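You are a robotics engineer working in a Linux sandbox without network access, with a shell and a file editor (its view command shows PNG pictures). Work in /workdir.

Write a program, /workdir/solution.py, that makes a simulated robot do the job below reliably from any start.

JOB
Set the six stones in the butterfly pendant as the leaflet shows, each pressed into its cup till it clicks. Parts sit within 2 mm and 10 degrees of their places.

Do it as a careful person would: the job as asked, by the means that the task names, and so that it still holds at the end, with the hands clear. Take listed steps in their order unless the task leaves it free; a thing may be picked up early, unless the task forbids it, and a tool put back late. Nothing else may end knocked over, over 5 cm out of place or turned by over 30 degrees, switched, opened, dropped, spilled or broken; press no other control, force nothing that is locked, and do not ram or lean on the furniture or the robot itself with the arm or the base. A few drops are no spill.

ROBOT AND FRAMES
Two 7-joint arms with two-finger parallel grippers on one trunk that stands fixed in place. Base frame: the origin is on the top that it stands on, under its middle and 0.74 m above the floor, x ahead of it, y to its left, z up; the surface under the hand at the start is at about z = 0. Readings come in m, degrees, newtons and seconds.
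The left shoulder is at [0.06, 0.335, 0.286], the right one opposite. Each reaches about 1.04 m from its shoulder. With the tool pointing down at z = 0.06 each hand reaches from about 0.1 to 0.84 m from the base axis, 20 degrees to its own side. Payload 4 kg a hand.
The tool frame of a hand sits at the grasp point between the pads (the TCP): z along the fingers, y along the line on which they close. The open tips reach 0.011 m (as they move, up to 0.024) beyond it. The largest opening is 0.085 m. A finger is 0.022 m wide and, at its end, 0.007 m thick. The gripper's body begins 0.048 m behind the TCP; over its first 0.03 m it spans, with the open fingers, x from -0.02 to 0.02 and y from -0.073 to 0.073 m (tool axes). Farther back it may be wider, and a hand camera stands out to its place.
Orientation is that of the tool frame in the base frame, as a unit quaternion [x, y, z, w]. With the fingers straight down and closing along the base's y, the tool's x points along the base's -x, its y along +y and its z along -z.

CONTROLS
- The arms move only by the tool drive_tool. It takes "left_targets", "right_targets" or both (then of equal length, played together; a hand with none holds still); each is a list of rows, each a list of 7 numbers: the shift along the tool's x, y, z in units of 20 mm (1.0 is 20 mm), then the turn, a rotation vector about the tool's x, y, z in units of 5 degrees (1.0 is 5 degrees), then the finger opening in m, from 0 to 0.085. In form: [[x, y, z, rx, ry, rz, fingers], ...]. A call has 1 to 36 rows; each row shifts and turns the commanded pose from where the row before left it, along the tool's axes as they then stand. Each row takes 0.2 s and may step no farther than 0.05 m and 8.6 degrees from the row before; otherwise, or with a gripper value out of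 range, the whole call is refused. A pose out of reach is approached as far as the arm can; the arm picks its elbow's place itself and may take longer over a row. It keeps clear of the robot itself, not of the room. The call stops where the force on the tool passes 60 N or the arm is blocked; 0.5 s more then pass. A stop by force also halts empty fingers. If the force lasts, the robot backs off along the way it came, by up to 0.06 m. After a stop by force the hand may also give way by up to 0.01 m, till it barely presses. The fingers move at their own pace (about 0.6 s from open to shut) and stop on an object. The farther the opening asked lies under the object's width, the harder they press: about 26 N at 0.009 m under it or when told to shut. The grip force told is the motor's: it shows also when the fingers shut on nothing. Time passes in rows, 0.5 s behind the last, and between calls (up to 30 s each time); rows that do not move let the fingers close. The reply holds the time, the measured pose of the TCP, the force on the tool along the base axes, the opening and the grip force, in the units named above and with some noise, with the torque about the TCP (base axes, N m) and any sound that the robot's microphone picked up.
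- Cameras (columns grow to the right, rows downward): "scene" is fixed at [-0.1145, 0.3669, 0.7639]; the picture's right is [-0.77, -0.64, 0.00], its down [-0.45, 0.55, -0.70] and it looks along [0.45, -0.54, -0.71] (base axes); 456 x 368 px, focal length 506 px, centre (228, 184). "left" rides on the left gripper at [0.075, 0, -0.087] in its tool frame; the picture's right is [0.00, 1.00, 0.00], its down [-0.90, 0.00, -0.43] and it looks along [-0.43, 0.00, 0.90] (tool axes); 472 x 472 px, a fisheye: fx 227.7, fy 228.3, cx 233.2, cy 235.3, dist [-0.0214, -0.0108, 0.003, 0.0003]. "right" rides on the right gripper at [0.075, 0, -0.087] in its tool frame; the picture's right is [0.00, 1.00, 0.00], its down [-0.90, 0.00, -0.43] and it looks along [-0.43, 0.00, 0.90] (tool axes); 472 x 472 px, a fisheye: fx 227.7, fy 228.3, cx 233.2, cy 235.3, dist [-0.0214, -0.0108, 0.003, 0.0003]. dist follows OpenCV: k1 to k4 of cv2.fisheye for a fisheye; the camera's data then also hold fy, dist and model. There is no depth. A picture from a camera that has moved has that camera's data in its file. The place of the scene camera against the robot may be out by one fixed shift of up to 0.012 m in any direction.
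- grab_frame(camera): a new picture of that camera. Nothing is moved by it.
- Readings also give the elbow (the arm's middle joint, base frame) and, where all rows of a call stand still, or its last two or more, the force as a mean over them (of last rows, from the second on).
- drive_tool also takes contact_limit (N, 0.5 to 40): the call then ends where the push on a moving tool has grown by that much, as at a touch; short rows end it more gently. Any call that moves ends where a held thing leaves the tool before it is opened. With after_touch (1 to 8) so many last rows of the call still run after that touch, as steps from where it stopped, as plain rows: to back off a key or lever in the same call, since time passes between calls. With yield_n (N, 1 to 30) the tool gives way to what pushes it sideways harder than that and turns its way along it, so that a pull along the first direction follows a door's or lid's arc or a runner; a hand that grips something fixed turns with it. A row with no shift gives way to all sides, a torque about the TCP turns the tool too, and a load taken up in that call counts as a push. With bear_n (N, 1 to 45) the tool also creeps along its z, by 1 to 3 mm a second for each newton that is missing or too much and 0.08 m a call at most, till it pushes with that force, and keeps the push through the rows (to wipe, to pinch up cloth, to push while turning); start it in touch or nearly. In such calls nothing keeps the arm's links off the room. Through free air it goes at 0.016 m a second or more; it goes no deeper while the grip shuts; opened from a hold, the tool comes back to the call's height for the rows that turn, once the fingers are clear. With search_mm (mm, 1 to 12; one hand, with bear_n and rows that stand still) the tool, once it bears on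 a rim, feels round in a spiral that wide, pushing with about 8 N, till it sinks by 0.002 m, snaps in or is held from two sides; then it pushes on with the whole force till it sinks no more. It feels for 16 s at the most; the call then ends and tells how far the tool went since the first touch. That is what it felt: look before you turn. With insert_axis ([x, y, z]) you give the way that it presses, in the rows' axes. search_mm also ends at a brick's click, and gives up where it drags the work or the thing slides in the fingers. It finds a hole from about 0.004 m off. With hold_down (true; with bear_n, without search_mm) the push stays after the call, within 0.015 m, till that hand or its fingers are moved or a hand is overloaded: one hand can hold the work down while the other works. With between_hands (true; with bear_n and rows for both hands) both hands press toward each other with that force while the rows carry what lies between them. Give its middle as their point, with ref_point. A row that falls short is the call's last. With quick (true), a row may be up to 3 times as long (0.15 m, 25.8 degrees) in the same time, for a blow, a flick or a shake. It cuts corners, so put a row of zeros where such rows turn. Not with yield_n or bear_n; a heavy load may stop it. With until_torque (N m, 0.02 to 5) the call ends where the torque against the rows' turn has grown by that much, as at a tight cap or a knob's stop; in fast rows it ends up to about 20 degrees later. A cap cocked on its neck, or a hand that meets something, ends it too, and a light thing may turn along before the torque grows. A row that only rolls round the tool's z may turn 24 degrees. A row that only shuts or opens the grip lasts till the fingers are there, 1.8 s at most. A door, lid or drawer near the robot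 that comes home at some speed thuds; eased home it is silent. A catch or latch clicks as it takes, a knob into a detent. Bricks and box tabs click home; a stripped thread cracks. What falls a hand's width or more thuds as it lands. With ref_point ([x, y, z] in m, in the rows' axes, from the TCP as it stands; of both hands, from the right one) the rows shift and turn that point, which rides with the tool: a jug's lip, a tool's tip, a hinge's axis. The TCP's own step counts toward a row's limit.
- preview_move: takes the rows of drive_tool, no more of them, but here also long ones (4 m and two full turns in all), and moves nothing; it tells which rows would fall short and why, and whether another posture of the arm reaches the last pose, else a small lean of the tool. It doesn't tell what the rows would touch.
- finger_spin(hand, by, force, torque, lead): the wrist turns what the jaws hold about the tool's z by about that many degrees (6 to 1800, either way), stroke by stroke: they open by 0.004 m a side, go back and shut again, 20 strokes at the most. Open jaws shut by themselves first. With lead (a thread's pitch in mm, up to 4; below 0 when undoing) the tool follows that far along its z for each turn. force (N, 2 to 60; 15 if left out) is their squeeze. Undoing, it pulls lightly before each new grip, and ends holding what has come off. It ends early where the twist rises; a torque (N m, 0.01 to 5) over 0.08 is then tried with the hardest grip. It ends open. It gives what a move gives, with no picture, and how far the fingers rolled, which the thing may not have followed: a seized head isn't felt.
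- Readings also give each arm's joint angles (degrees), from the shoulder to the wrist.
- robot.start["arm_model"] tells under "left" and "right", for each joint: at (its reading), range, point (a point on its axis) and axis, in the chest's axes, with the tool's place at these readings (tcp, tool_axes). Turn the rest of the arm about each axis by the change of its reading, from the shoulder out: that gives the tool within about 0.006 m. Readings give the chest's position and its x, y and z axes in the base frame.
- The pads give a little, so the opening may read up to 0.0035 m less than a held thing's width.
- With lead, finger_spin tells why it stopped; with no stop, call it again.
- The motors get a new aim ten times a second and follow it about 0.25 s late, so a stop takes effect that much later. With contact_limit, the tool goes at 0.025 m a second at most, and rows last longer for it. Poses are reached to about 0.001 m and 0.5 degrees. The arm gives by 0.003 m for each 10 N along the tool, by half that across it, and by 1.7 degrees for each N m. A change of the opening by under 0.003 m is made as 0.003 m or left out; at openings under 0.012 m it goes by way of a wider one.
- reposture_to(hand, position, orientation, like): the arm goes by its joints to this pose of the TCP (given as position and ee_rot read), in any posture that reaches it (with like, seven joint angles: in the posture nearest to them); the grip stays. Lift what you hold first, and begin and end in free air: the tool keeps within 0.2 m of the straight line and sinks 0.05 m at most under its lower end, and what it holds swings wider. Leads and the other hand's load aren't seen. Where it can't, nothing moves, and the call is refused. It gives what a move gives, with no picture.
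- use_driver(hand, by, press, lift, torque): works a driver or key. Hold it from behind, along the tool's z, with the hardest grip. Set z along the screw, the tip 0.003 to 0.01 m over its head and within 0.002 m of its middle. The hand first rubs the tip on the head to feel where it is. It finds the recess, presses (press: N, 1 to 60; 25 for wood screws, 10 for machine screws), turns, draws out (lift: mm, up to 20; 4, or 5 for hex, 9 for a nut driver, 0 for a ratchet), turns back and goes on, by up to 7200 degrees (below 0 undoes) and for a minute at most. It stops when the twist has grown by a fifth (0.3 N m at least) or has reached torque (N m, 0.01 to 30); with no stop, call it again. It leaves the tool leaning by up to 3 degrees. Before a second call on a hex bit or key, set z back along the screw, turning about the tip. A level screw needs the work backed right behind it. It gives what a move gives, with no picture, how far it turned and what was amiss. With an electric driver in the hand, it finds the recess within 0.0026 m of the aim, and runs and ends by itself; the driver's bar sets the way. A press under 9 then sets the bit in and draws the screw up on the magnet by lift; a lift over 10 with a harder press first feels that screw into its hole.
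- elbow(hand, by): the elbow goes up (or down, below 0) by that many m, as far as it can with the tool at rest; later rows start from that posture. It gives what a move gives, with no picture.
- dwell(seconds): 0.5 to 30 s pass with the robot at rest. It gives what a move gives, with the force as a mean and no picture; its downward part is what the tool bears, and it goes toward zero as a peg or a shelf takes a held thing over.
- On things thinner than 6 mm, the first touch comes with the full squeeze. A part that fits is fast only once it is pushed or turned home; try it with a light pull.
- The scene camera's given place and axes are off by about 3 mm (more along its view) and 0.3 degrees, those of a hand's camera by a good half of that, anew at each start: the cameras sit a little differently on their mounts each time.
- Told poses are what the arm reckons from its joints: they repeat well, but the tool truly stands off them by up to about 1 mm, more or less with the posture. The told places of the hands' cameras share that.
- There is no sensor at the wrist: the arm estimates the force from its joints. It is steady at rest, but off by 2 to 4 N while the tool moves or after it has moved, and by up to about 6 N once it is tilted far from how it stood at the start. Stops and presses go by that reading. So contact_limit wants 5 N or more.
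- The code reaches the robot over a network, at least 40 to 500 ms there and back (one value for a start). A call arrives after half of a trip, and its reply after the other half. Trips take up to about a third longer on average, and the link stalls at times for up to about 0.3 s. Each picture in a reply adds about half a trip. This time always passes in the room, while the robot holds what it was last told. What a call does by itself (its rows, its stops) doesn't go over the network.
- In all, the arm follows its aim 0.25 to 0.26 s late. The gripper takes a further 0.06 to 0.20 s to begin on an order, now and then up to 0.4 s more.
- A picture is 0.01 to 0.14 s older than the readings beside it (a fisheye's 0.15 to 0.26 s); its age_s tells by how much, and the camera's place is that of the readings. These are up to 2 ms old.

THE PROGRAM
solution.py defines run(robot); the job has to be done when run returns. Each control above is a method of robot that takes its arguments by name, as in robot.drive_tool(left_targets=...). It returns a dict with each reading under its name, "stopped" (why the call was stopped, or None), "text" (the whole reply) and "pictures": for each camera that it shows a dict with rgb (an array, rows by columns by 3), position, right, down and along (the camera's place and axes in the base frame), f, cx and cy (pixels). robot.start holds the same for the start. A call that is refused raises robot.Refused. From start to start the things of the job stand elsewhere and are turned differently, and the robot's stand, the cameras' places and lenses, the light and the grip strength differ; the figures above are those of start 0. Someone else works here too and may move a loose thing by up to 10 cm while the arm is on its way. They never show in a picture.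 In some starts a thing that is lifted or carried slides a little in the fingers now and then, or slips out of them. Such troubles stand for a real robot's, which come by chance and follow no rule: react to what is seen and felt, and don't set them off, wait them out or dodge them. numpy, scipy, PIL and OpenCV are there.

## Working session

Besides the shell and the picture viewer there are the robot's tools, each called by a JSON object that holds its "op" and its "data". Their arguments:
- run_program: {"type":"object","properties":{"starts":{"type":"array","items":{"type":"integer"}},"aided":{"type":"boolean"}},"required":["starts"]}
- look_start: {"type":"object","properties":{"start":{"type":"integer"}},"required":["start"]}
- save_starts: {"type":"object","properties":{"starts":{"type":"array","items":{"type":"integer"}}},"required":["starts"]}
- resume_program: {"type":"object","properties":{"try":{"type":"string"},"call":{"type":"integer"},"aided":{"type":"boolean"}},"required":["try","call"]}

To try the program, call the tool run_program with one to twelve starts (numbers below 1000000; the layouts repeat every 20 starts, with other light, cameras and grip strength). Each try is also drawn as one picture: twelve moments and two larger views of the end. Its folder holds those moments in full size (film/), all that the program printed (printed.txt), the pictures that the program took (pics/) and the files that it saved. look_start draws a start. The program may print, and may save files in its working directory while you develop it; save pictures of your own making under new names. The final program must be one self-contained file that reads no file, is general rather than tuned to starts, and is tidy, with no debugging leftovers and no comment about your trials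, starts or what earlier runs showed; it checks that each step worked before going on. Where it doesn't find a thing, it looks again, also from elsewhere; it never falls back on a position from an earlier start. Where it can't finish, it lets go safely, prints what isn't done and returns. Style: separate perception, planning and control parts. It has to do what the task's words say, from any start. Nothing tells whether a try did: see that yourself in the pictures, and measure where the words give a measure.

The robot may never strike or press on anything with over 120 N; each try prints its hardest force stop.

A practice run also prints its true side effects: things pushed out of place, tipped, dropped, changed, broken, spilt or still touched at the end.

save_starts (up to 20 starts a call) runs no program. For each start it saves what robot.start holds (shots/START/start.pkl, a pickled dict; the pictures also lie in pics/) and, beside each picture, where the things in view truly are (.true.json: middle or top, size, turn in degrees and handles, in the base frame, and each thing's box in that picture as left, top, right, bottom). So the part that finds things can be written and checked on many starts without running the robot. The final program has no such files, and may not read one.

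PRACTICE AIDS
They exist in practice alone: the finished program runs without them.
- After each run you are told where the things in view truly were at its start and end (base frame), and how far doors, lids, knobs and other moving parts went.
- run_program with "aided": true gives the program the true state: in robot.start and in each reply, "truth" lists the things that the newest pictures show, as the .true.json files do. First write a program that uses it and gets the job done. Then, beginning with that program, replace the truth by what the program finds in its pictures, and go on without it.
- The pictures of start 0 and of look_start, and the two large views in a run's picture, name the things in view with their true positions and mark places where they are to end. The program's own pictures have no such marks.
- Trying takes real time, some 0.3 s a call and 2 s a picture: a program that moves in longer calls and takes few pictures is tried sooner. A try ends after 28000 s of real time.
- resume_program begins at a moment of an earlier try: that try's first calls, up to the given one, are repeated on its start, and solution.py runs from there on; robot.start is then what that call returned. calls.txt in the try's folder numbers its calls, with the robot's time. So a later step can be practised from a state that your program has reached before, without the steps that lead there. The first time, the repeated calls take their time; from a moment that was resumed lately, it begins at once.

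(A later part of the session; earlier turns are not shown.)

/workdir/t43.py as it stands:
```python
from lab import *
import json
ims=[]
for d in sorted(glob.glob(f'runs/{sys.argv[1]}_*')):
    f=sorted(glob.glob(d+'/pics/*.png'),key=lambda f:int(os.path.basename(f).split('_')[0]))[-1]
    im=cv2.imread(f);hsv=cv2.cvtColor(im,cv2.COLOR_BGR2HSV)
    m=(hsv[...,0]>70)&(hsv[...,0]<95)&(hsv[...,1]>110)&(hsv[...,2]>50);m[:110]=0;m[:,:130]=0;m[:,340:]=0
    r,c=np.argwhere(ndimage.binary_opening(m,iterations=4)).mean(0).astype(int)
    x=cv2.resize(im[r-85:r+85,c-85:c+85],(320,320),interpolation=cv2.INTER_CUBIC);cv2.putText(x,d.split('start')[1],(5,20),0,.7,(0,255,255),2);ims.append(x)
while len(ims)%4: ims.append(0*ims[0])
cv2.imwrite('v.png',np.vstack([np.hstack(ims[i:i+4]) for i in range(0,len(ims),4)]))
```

View /workdir/v.png

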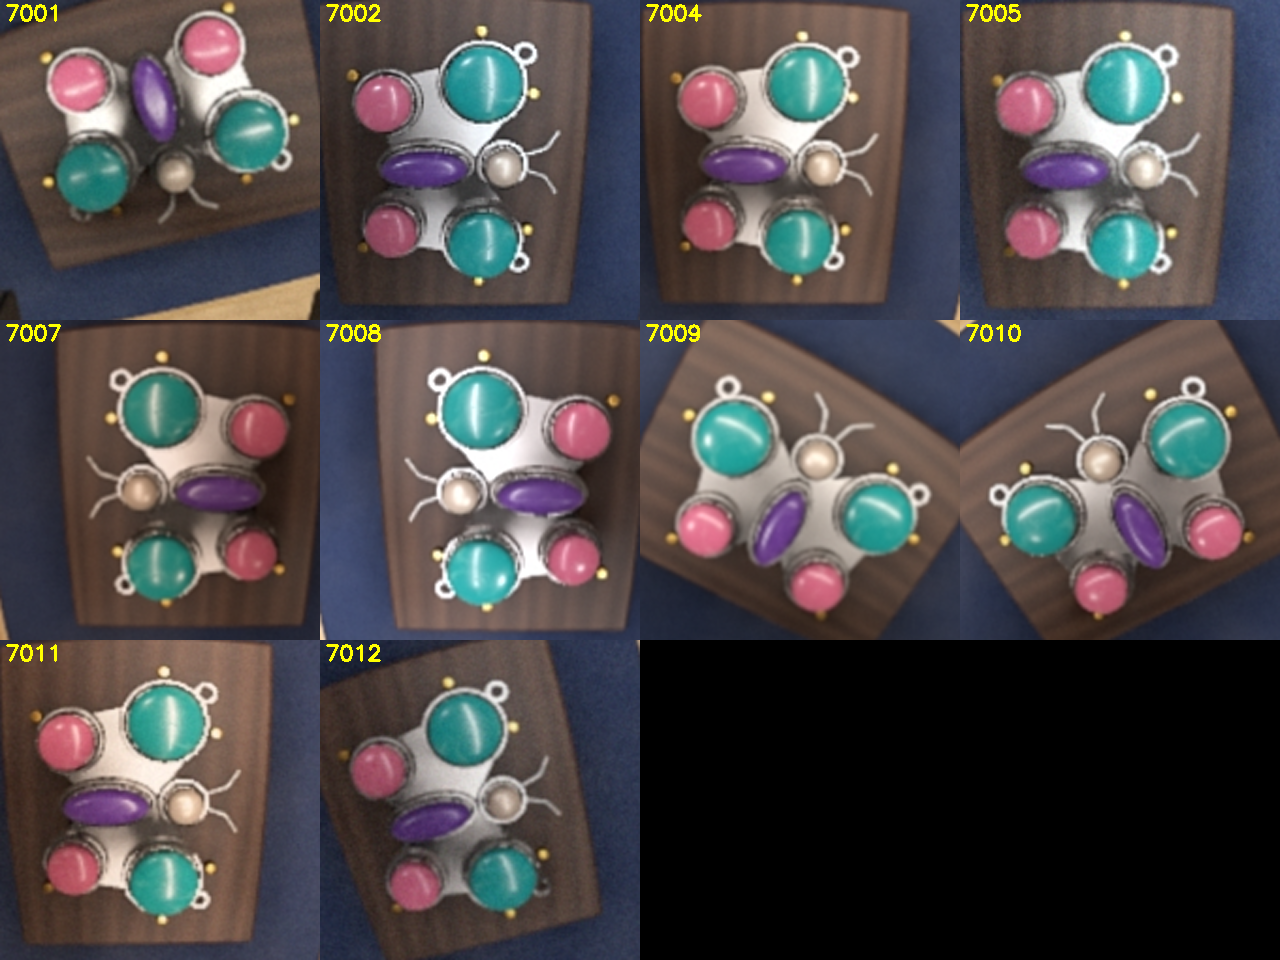

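{"op": "run_program", "data": {"starts": [8000,8003,8006,8013,8014,8015,8016,8017,8018,8019]}}

```text
start 8000: the program ran to its end; ended at 1447 s after 709 calls; force stops 0; side effects: none; picture: runs/034_start8000/film.png
truly, at the start (base frame, m): purple oval stone middle [0.35, 0.075, 0.017], turned -61.0 degrees; cream pearl stone middle [0.209, 0.053, 0.017], turned 77.0 degrees; teal wing stone middle [0.345, -0.159, 0.017], turned 178.0 degrees; teal wing stone middle [0.387, -0.01, 0.012], turned 82.0 degrees; pink wing stone middle [0.189, 0.01, 0.017], turned 8.0 degrees; pink wing stone middle [0.262, -0.217, 0.017], turned 93.0 degrees; pendant leaflet middle [0.532, -0.016, 0.133], turned -84.0 degrees; blue thread cone middle [0.657, 0.305, 0.038], turned 90.0 degrees; orange thread cone middle [0.64, 0.363, 0.038], turned 90.0 degrees; green thread cone middle [0.655, 0.42, 0.038], turned 90.0 degrees; butterfly pendant middle [0.286, -0.015, 0.03], turned -90.0 degrees; blue project board middle [0.28, -0.015, 0.016], turned -90.0 degrees; beeswax cake middle [0.535, 0.51, 0.007], turned 90.0 degrees; ribbon reel middle [0.63, 0.505, 0.011], turned 90.0 degrees
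truly, at the end (base frame, m): purple oval stone middle [0.275, -0.016, 0.036], turned -90.0 degrees; cream pearl stone middle [0.301, -0.016, 0.036], turned 133.0 degrees; teal wing stone middle [0.294, 0.011, 0.036], turned -127.0 degrees; teal wing stone middle [0.295, -0.043, 0.036], turned 26.0 degrees; pink wing stone middle [0.263, 0.005, 0.036], turned 9.0 degrees; pink wing stone middle [0.264, -0.038, 0.036], turned 130.0 degrees; beeswax cake middle [0.535, 0.51, 0.007], turned 90.0 degrees; steel bench block middle [0.53, -0.56, 0.01], turned 98.0 degrees; silver wire reel middle [0.63, -0.48, 0.015], turned 90.0 degrees; ribbon reel middle [0.63, 0.505, 0.011], turned 90.0 degrees; brass wire reel middle [0.645, -0.395, 0.015], turned 90.0 degrees; copper wire reel middle [0.64, -0.565, 0.015], turned 90.0 degrees
Looking again: the pink stone is no longer in the fingers.
Looking again: the teal stone is no longer in the fingers.
All six stones are set.

start 8003: the program ran to its end; ended at 853 s after 543 calls; force stops 0; side effects: none; picture: runs/034_start8003/film.png
truly, at the start (base frame, m): purple oval stone middle [0.329, -0.182, 0.017], turned -75.0 degrees; cream pearl stone middle [0.202, -0.076, 0.017], turned -104.0 degrees; teal wing stone middle [0.353, -0.104, 0.017], turned 137.0 degrees; teal wing stone middle [0.344, 0.077, 0.017], turned 58.0 degrees; pink wing stone middle [0.211, 0.134, 0.017], turned 139.0 degrees; pink wing stone middle [0.247, -0.222, 0.017], turned -135.0 degrees; butterfly pendant middle [0.286, -0.015, 0.03], turned -90.0 degrees; blue project board middle [0.28, -0.015, 0.016], turned -90.0 degrees; pendant leaflet middle [0.531, -0.104, 0.133], turned -82.0 degrees; blue thread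 cone middle [0.657, 0.305, 0.038], turned 90.0 degrees
truly, at the end (base frame, m): purple oval stone middle [0.276, -0.015, 0.036], turned -88.0 degrees; cream pearl stone middle [0.302, -0.015, 0.036], turned -169.0 degrees; teal wing stone middle [0.295, 0.012, 0.036], turned 153.0 degrees; teal wing stone middle [0.295, -0.042, 0.036], turned -56.0 degrees; pink wing stone middle [0.264, -0.037, 0.036], turned 139.0 degrees; pink wing stone middle [0.264, 0.006, 0.036], turned -135.0 degrees; steel bench block middle [0.53, -0.56, 0.01], turned 98.0 degrees; silver wire reel middle [0.63, -0.48, 0.015], turned 90.0 degrees; brass wire reel middle [0.645, -0.395, 0.015], turned 90.0 degrees; copper wire reel middle [0.64, -0.565, 0.015], turned 90.0 degrees; pendant leaflet middle [0.531, -0.104, 0.133], turned -82.0 degrees
All six stones are set.

start 8006: the program ran to its end; ended at 1557 s after 822 calls; force stops 0; side effects: none; picture: runs/034_start8006/film.png
truly, at the start (base frame, m): purple oval stone middle [0.412, 0.099, 0.017], turned -150.0 degrees; cream pearl stone middle [0.203, -0.213, 0.006], turned -90.0 degrees; teal wing stone middle [0.416, -0.116, 0.017], turned -123.0 degrees; teal wing stone middle [0.403, 0.181, 0.006], turned 59.0 degrees; pink wing stone middle [0.256, -0.127, 0.017], turned -54.0 degrees; pink wing stone middle [0.279, -0.236, 0.017], turned -66.0 degrees; butterfly pendant middle [0.336, -0.065, 0.03], turned -90.0 degrees; pendant leaflet middle [0.581, -0.138, 0.133], turned -87.0 degrees; blue project board middle [0.33, -0.065, 0.016], turned -90.0 degrees; blue thread cone middle [0.707, 0.255, 0.038], turned 90.0 degrees; orange thread cone middle [0.69, 0.313, 0.038], turned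 90.0 degrees; green thread cone middle [0.705, 0.37, 0.038], turned 90.0 degrees
truly, at the end (base frame, m): purple oval stone middle [0.326, -0.067, 0.036], turned -89.0 degrees; cream pearl stone middle [0.352, -0.066, 0.036], turned 156.0 degrees; teal wing stone middle [0.345, -0.039, 0.036], turned -109.0 degrees; teal wing stone middle [0.346, -0.093, 0.036], turned 141.0 degrees; pink wing stone middle [0.314, -0.045, 0.036], turned -114.0 degrees; pink wing stone middle [0.315, -0.088, 0.036], turned -76.0 degrees; beeswax cake middle [0.585, 0.46, 0.007], turned 90.0 degrees; steel bench block middle [0.58, -0.61, 0.01], turned 98.0 degrees; silver wire reel middle [0.68, -0.53, 0.015], turned 90.0 degrees; orange thread cone middle [0.69, 0.313, 0.038], turned 90.0 degrees; ribbon reel middle [0.68, 0.455, 0.011], turned 90.0 degrees; green thread cone middle [0.705, 0.37, 0.038], turned 90.0 degrees; brass wire reel middle [0.695, -0.445, 0.015], turned 90.0 degrees; copper wire reel middle [0.69, -0.615, 0.015], turned 90.0 degrees; pendant leaflet middle [0.581, -0.138, 0.133], turned -87.0 degrees
Looking again: the pearl stone is no longer in the fingers.
All six stones are set.

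start 8013: the program ran to its end; ended at 958 s after 592 calls; force stops 0; side effects: none; picture: runs/034_start8013/film.png
truly, at the start (base frame, m): purple oval stone middle [0.343, 0.175, 0.006], turned -83.0 degrees; cream pearl stone middle [0.141, 0.175, 0.017], turned 151.0 degrees; teal wing stone middle [0.308, -0.038, 0.017], turned 136.0 degrees; teal wing stone middle [0.296, 0.1, 0.017], turned -10.0 degrees; pink wing stone middle [0.163, 0.106, 0.017], turned -38.0 degrees; pink wing stone middle [0.149, -0.088, 0.017], turned 153.0 degrees; pendant leaflet middle [0.492, 0.083, 0.133], turned -99.0 degrees; blue thread cone middle [0.607, 0.405, 0.038], turned 90.0 degrees; orange thread cone middle [0.59, 0.463, 0.038], turned 90.0 degrees; green thread cone middle [0.605, 0.52, 0.038], turned 90.0 degrees; butterfly pendant middle [0.236, 0.085, 0.03], turned -90.0 degrees; blue project board middle [0.23, 0.085, 0.016], turned -90.0 degrees; beeswax cake middle [0.485, 0.61, 0.007], turned 90.0 degrees; ribbon reel middle [0.58, 0.605, 0.011], turned 90.0 degrees; brass wire reel middle [0.595, -0.295, 0.015], turned 90.0 degrees; silver wire reel middle [0.58, -0.38, 0.015], turned 90.0 degrees
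truly, at the end (base frame, m): purple oval stone middle [0.226, 0.086, 0.036], turned 91.0 degrees; cream pearl stone middle [0.252, 0.086, 0.036], turned -154.0 degrees; teal wing stone middle [0.245, 0.059, 0.036], turned 71.0 degrees; teal wing stone middle [0.245, 0.113, 0.036], turned 45.0 degrees; pink wing stone middle [0.214, 0.107, 0.036], turned -118.0 degrees; pink wing stone middle [0.214, 0.064, 0.036], turned 33.0 degrees; steel bench block middle [0.48, -0.46, 0.01], turned 98.0 degrees; beeswax cake middle [0.485, 0.61, 0.007], turned 90.0 degrees; silver wire reel middle [0.58, -0.38, 0.015], turned 90.0 degrees; orange thread cone middle [0.59, 0.463, 0.038], turned 90.0 degrees; brass wire reel middle [0.595, -0.295, 0.015], turned 90.0 degrees; blue thread cone middle [0.607, 0.405, 0.038], turned 90.0 degrees; butterfly pendant middle [0.237, 0.086, 0.03], turned -90.0 degrees; green thread cone middle [0.605, 0.52, 0.038], turned 90.0 degrees; blue project board middle [0.23, 0.085, 0.016], turned -90.0 degrees; ribbon reel middle [0.58, 0.605, 0.011], turned 90.0 degrees
All six stones are set.

start 8014: the program ran to its end; ended at 1016 s after 640 calls; force stops 0; side effects: none; picture: runs/034_start8014/film.png
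truly, at the start (base frame, m): purple oval stone middle [0.404, -0.109, 0.017], turned -57.0 degrees; cream pearl stone middle [0.22, -0.115, 0.006], turned -87.0 degrees; teal wing stone middle [0.421, 0.054, 0.017], turned 81.0 degrees; teal wing stone middle [0.436, -0.056, 0.012], turned -111.0 degrees; pink wing stone middle [0.309, -0.199, 0.017], turned -164.0 degrees; pink wing stone middle [0.302, -0.248, 0.017], turned -112.0 degrees; butterfly pendant middle [0.336, -0.065, 0.03], turned -90.0 degrees; blue project board middle [0.33, -0.065, 0.016], turned -90.0 degrees; pendant leaflet middle [0.597, -0.078, 0.133], turned -82.0 degrees
truly, at the end (base frame, m): purple oval stone middle [0.325, -0.064, 0.036], turned -89.0 degrees; cream pearl stone middle [0.351, -0.064, 0.036], turned -33.0 degrees; teal wing stone middle [0.344, -0.037, 0.036], turned -174.0 degrees; teal wing stone middle [0.345, -0.091, 0.036], turned -148.0 degrees; pink wing stone middle [0.313, -0.043, 0.036], turned -164.0 degrees; pink wing stone middle [0.313, -0.086, 0.036], turned -107.0 degrees; steel bench block middle [0.58, -0.61, 0.01], turned 98.0 degrees; beeswax cake middle [0.585, 0.46, 0.007], turned 90.0 degrees; silver wire reel middle [0.68, -0.53, 0.015], turned 90.0 degrees; brass wire reel middle [0.695, -0.445, 0.015], turned 90.0 degrees; ribbon reel middle [0.68, 0.455, 0.011], turned 90.0 degrees; copper wire reel middle [0.69, -0.615, 0.015], turned 90.0 degrees; blue thread cone middle [0.707, 0.255, 0.038], turned 90.0 degrees
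Looking again: the purple stone isn't where it was.
All six stones are set.

start 8015: the program ran to its end; ended at 1409 s after 747 calls; force stops 0; side effects: none; picture: runs/034_start8015/film.png
truly, at the start (base frame, m): purple oval stone middle [0.316, -0.103, 0.017], turned 147.0 degrees; cream pearl stone middle [0.155, -0.078, 0.017], turned -90.0 degrees; teal wing stone middle [0.289, -0.267, 0.017], turned -159.0 degrees; teal wing stone middle [0.254, 0.108, 0.017], turned 46.0 degrees; pink wing stone middle [0.121, 0.046, 0.01], turned -135.0 degrees; pink wing stone middle [0.153, -0.27, 0.017], turned -175.0 degrees; pendant leaflet middle [0.476, -0.041, 0.133], turned -83.0 degrees; butterfly pendant middle [0.236, -0.065, 0.03], turned -90.0 degrees; blue project board middle [0.23, -0.065, 0.016], turned -90.0 degrees; steel bench block middle [0.48, -0.61, 0.01], turned 98.0 degrees; silver wire reel middle [0.58, -0.53, 0.015], turned 90.0 degrees; brass wire reel middle [0.595, -0.445, 0.015], turned 90.0 degrees; copper wire reel middle [0.59, -0.615, 0.015], turned 90.0 degrees; orange thread cone middle [0.59, 0.313, 0.038], turned 90.0 degrees
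truly, at the end (base frame, m): purple oval stone middle [0.226, -0.067, 0.036], turned 91.0 degrees; cream pearl stone middle [0.251, -0.066, 0.036], turned -34.0 degrees; teal wing stone middle [0.245, -0.093, 0.036], turned 177.0 degrees; teal wing stone middle [0.244, -0.039, 0.036], turned 66.0 degrees; pink wing stone middle [0.214, -0.089, 0.036], turned -2.0 degrees; pink wing stone middle [0.213, -0.046, 0.036], turned -140.0 degrees; steel bench block middle [0.48, -0.61, 0.01], turned 98.0 degrees; silver wire reel middle [0.58, -0.53, 0.015], turned 90.0 degrees; brass wire reel middle [0.595, -0.445, 0.015], turned 90.0 degrees; copper wire reel middle [0.59, -0.615, 0.015], turned 90.0 degrees
All six stones are set.

start 8016: the program ran to its end; ended at 999 s after 619 calls; force stops 0; side effects: none; picture: runs/034_start8016/film.png
truly, at the start (base frame, m): purple oval stone middle [0.298, -0.184, 0.017], turned 105.0 degrees; cream pearl stone middle [0.216, 0.002, 0.017], turned 127.0 degrees; teal wing stone middle [0.388, -0.066, 0.012], turned 165.0 degrees; teal wing stone middle [0.351, -0.01, 0.017], turned 145.0 degrees; pink wing stone middle [0.193, 0.066, 0.017], turned 128.0 degrees; pink wing stone middle [0.283, -0.24, 0.006], turned 15.0 degrees; pendant leaflet middle [0.541, -0.022, 0.133], turned -91.0 degrees; butterfly pendant middle [0.286, 0.035, 0.03], turned -90.0 degrees; blue project board middle [0.28, 0.035, 0.016], turned -90.0 degrees; brass wire reel middle [0.645, -0.345, 0.015], turned 90.0 degrees; silver wire reel middle [0.63, -0.43, 0.015], turned 90.0 degrees; orange thread cone middle [0.64, 0.413, 0.038], turned 90.0 degrees; steel bench block middle [0.53, -0.51, 0.01], turned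 98.0 degrees; green thread cone middle [0.655, 0.47, 0.038], turned 90.0 degrees
truly, at the end (base frame, m): purple oval stone middle [0.275, 0.034, 0.036], turned 88.0 degrees; cream pearl stone middle [0.301, 0.034, 0.036], turned 141.0 degrees; teal wing stone middle [0.294, 0.007, 0.036], turned 144.0 degrees; teal wing stone middle [0.295, 0.061, 0.036], turned -170.0 degrees; pink wing stone middle [0.264, 0.056, 0.036], turned 127.0 degrees; pink wing stone middle [0.263, 0.013, 0.036], turned 35.0 degrees; beeswax cake middle [0.535, 0.56, 0.007], turned 90.0 degrees; steel bench block middle [0.53, -0.51, 0.01], turned 98.0 degrees; silver wire reel middle [0.63, -0.43, 0.015], turned 90.0 degrees; orange thread cone middle [0.64, 0.413, 0.038], turned 90.0 degrees; brass wire reel middle [0.645, -0.345, 0.015], turned 90.0 degrees; copper wire reel middle [0.64, -0.515, 0.015], turned 90.0 degrees; blue thread cone middle [0.657, 0.355, 0.038], turned 90.0 degrees
All six stones are set.

start 8017: the program ran to its end; ended at 1202 s after 723 calls; force stops 0; side effects: none; picture: runs/034_start8017/film.png
truly, at the start (base frame, m): purple oval stone middle [0.307, 0.246, 0.017], turned -94.0 degrees; cream pearl stone middle [0.169, -0.08, 0.006], turned -128.0 degrees; teal wing stone middle [0.406, 0.147, 0.006], turned 141.0 degrees; teal wing stone middle [0.379, 0.083, 0.017], turned 171.0 degrees; pink wing stone middle [0.199, 0.041, 0.017], turned 129.0 degrees; pink wing stone middle [0.277, -0.162, 0.017], turned 32.0 degrees; pendant leaflet middle [0.541, 0.1, 0.133], turned -86.0 degrees; butterfly pendant middle [0.286, 0.035, 0.03], turned -90.0 degrees; blue project board middle [0.28, 0.035, 0.016], turned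 -90.0 degrees; beeswax cake middle [0.535, 0.56, 0.007], turned 90.0 degrees; orange thread cone middle [0.64, 0.413, 0.038], turned 90.0 degrees; green thread cone middle [0.655, 0.47, 0.038], turned 90.0 degrees; blue thread cone middle [0.657, 0.355, 0.038], turned 90.0 degrees; ribbon reel middle [0.63, 0.555, 0.011], turned 90.0 degrees; brass wire reel middle [0.645, -0.345, 0.015], turned 90.0 degrees
truly, at the end (base frame, m): purple oval stone middle [0.275, 0.036, 0.036], turned -90.0 degrees; cream pearl stone middle [0.301, 0.036, 0.036], turned -142.0 degrees; teal wing stone middle [0.294, 0.063, 0.036], turned -39.0 degrees; teal wing stone middle [0.294, 0.009, 0.036], turned -84.0 degrees; pink wing stone middle [0.263, 0.058, 0.036], turned 101.0 degrees; pink wing stone middle [0.263, 0.015, 0.036], turned 4.0 degrees; steel bench block middle [0.53, -0.51, 0.01], turned 98.0 degrees; beeswax cake middle [0.535, 0.56, 0.007], turned 90.0 degrees; silver wire reel middle [0.63, -0.43, 0.015], turned 90.0 degrees; orange thread cone middle [0.64, 0.413, 0.038], turned 90.0 degrees; ribbon reel middle [0.63, 0.555, 0.011], turned 90.0 degrees; green thread cone middle [0.655, 0.47, 0.038], turned 90.0 degrees; brass wire reel middle [0.645, -0.345, 0.015], turned 90.0 degrees; copper wire reel middle [0.64, -0.515, 0.015], turned 90.0 degrees; blue thread cone middle [0.657, 0.355, 0.038], turned 90.0 degrees
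All six stones are set.

start 8018: the program ran to its end; ended at 1432 s after 776 calls; force stops 0; side effects: none; picture: runs/034_start8018/film.png
truly, at the start (base frame, m): purple oval stone middle [0.375, 0.173, 0.017], turned -41.0 degrees; cream pearl stone middle [0.153, -0.075, 0.006], turned 99.0 degrees; teal wing stone middle [0.375, -0.187, 0.017], turned 18.0 degrees; teal wing stone middle [0.291, -0.099, 0.017], turned 0.0 degrees; pink wing stone middle [0.183, 0.152, 0.017], turned -24.0 degrees; pink wing stone middle [0.193, -0.224, 0.017], turned -53.0 degrees; pendant leaflet middle [0.544, -0.071, 0.133], turned -83.0 degrees; orange thread cone middle [0.64, 0.363, 0.038], turned 90.0 degrees; blue thread cone middle [0.657, 0.305, 0.038], turned 90.0 degrees; green thread cone middle [0.655, 0.42, 0.038], turned 90.0 degrees; butterfly pendant middle [0.286, -0.015, 0.03], turned -90.0 degrees; beeswax cake middle [0.535, 0.51, 0.007], turned 90.0 degrees; ribbon reel middle [0.63, 0.505, 0.011], turned 90.0 degrees; blue project board middle [0.28, -0.015, 0.016], turned -90.0 degrees; brass wire reel middle [0.645, -0.395, 0.015], turned 90.0 degrees
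truly, at the end (base frame, m): purple oval stone middle [0.275, -0.015, 0.036], turned -89.0 degrees; cream pearl stone middle [0.301, -0.015, 0.036], turned -143.0 degrees; teal wing stone middle [0.294, -0.042, 0.036], turned 143.0 degrees; teal wing stone middle [0.295, 0.012, 0.036], turned -15.0 degrees; pink wing stone middle [0.263, -0.036, 0.036], turned -24.0 degrees; pink wing stone middle [0.264, 0.007, 0.036], turned -24.0 degrees; steel bench block middle [0.53, -0.56, 0.01], turned 98.0 degrees; silver wire reel middle [0.63, -0.48, 0.015], turned 90.0 degrees; brass wire reel middle [0.645, -0.395, 0.015], turned 90.0 degrees; copper wire reel middle [0.64, -0.565, 0.015], turned 90.0 degrees
All six stones are set.

start 8019: the program ran to its end; ended at 1467 s after 770 calls; force stops 0; side effects: none; picture: runs/034_start8019/film.png
truly, at the start (base frame, m): purple oval stone middle [0.31, -0.134, 0.017], turned -39.0 degrees; cream pearl stone middle [0.203, 0.147, 0.017], turned -117.0 degrees; teal wing stone middle [0.361, 0.142, 0.017], turned -33.0 degrees; teal wing stone middle [0.389, 0.214, 0.011], turned -99.0 degrees; pink wing stone middle [0.184, 0.263, 0.01], turned 138.0 degrees; pink wing stone middle [0.173, -0.217, 0.006], turned -95.0 degrees; pendant leaflet middle [0.523, -0.07, 0.133], turned -93.0 degrees; orange thread cone middle [0.64, 0.413, 0.038], turned 90.0 degrees; blue thread cone middle [0.657, 0.355, 0.038], turned 90.0 degrees; green thread cone middle [0.655, 0.47, 0.038], turned 90.0 degrees; beeswax cake middle [0.535, 0.56, 0.007], turned 90.0 degrees; butterfly pendant middle [0.286, 0.035, 0.03], turned -90.0 degrees; ribbon reel middle [0.63, 0.555, 0.011], turned 90.0 degrees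; blue project board middle [0.28, 0.035, 0.016], turned -90.0 degrees; brass wire reel middle [0.645, -0.345, 0.015], turned 90.0 degrees; silver wire reel middle [0.63, -0.43, 0.015], turned 90.0 degrees
truly, at the end (base frame, m): purple oval stone middle [0.275, 0.034, 0.036], turned -89.0 degrees; cream pearl stone middle [0.301, 0.034, 0.036], turned -61.0 degrees; teal wing stone middle [0.294, 0.061, 0.036], turned -7.0 degrees; teal wing stone middle [0.294, 0.007, 0.036], turned -10.0 degrees; pink wing stone middle [0.263, 0.056, 0.036], turned 130.0 degrees; pink wing stone middle [0.263, 0.013, 0.036], turned -145.0 degrees; beeswax cake middle [0.535, 0.56, 0.007], turned 90.0 degrees; steel bench block middle [0.53, -0.51, 0.01], turned 98.0 degrees; silver wire reel middle [0.63, -0.43, 0.015], turned 90.0 degrees; orange thread cone middle [0.64, 0.413, 0.038], turned 90.0 degrees; ribbon reel middle [0.63, 0.555, 0.011], turned 90.0 degrees; green thread cone middle [0.655, 0.47, 0.038], turned 90.0 degrees; brass wire reel middle [0.645, -0.345, 0.015], turned 90.0 degrees; blue thread cone middle [0.657, 0.355, 0.038], turned 90.0 degrees; pendant leaflet middle [0.523, -0.07, 0.133], turned -93.0 degrees
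All six stones are set.
```

```bash
cd /workdir && python3 t43.py 034; for d in runs/033_* runs/034_*; do cmp -s solution.py $d/solution.py || echo "differs $d"; done; cat runs/033_*/printed.txt runs/034_*/printed.txt | sed -E 's/the (pink|teal|pearl|purple) stone/the stone/' | sort | uniq -c; grep -n -i 'truth\|pickle\|open(\|debug\|trial[^s]' solution.py | head
```

```text
     20 All six stones are set.
      1 Looking again: something is in the way on the felt.
      3 Looking again: the stone has slid in the fingers or stands on its cup's rim.
      6 Looking again: the stone is no longer in the fingers.
      1 Looking again: the stone isn't where it was.
498:    """Local points as they stand in the room for each trial row of x, y and yaw."""
523:    """How well the felt shows where it should for each trial place of the block, from -1 to 1."""
```

View /workdir/v.png

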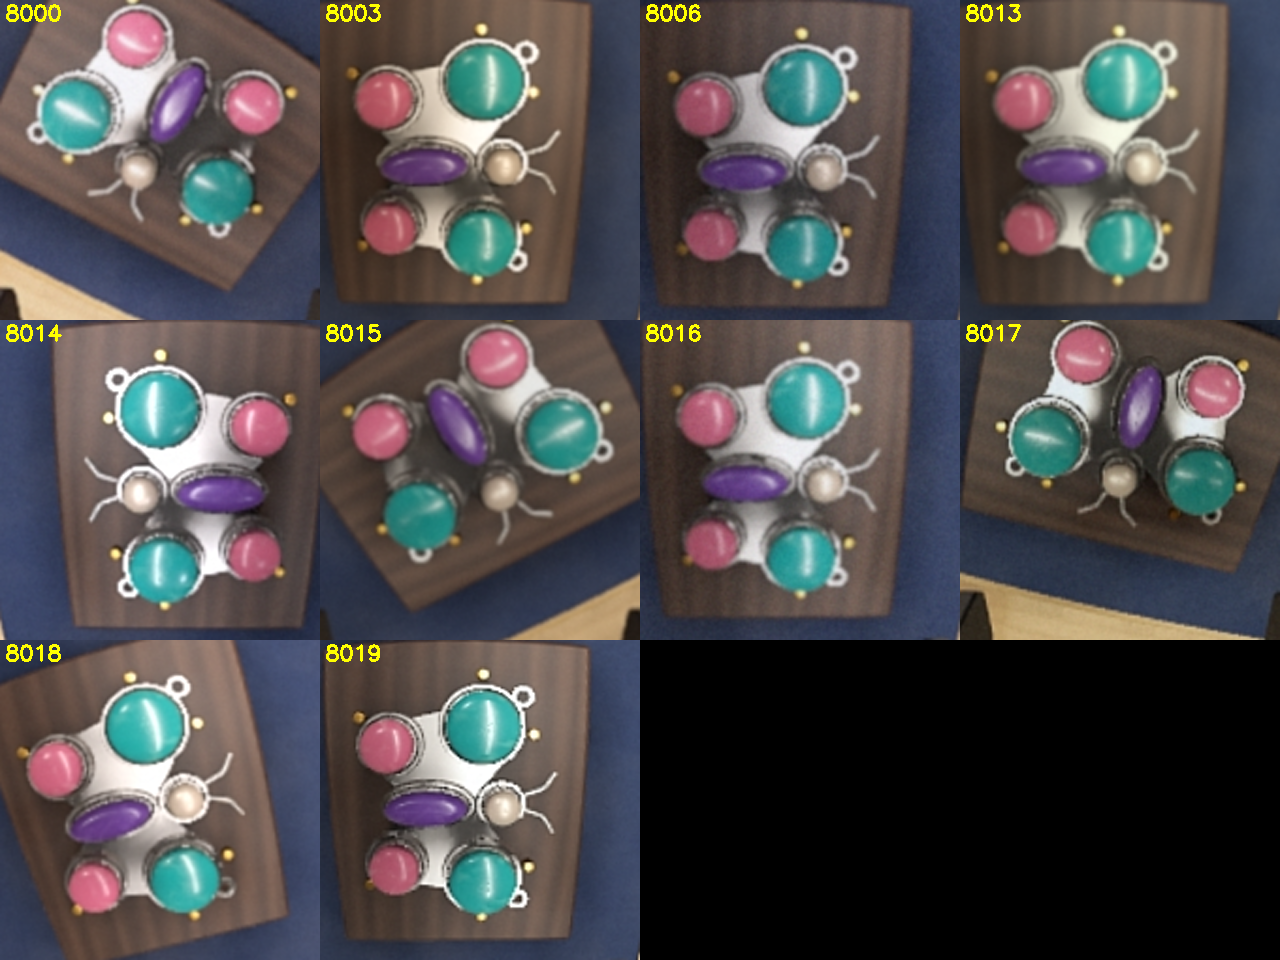

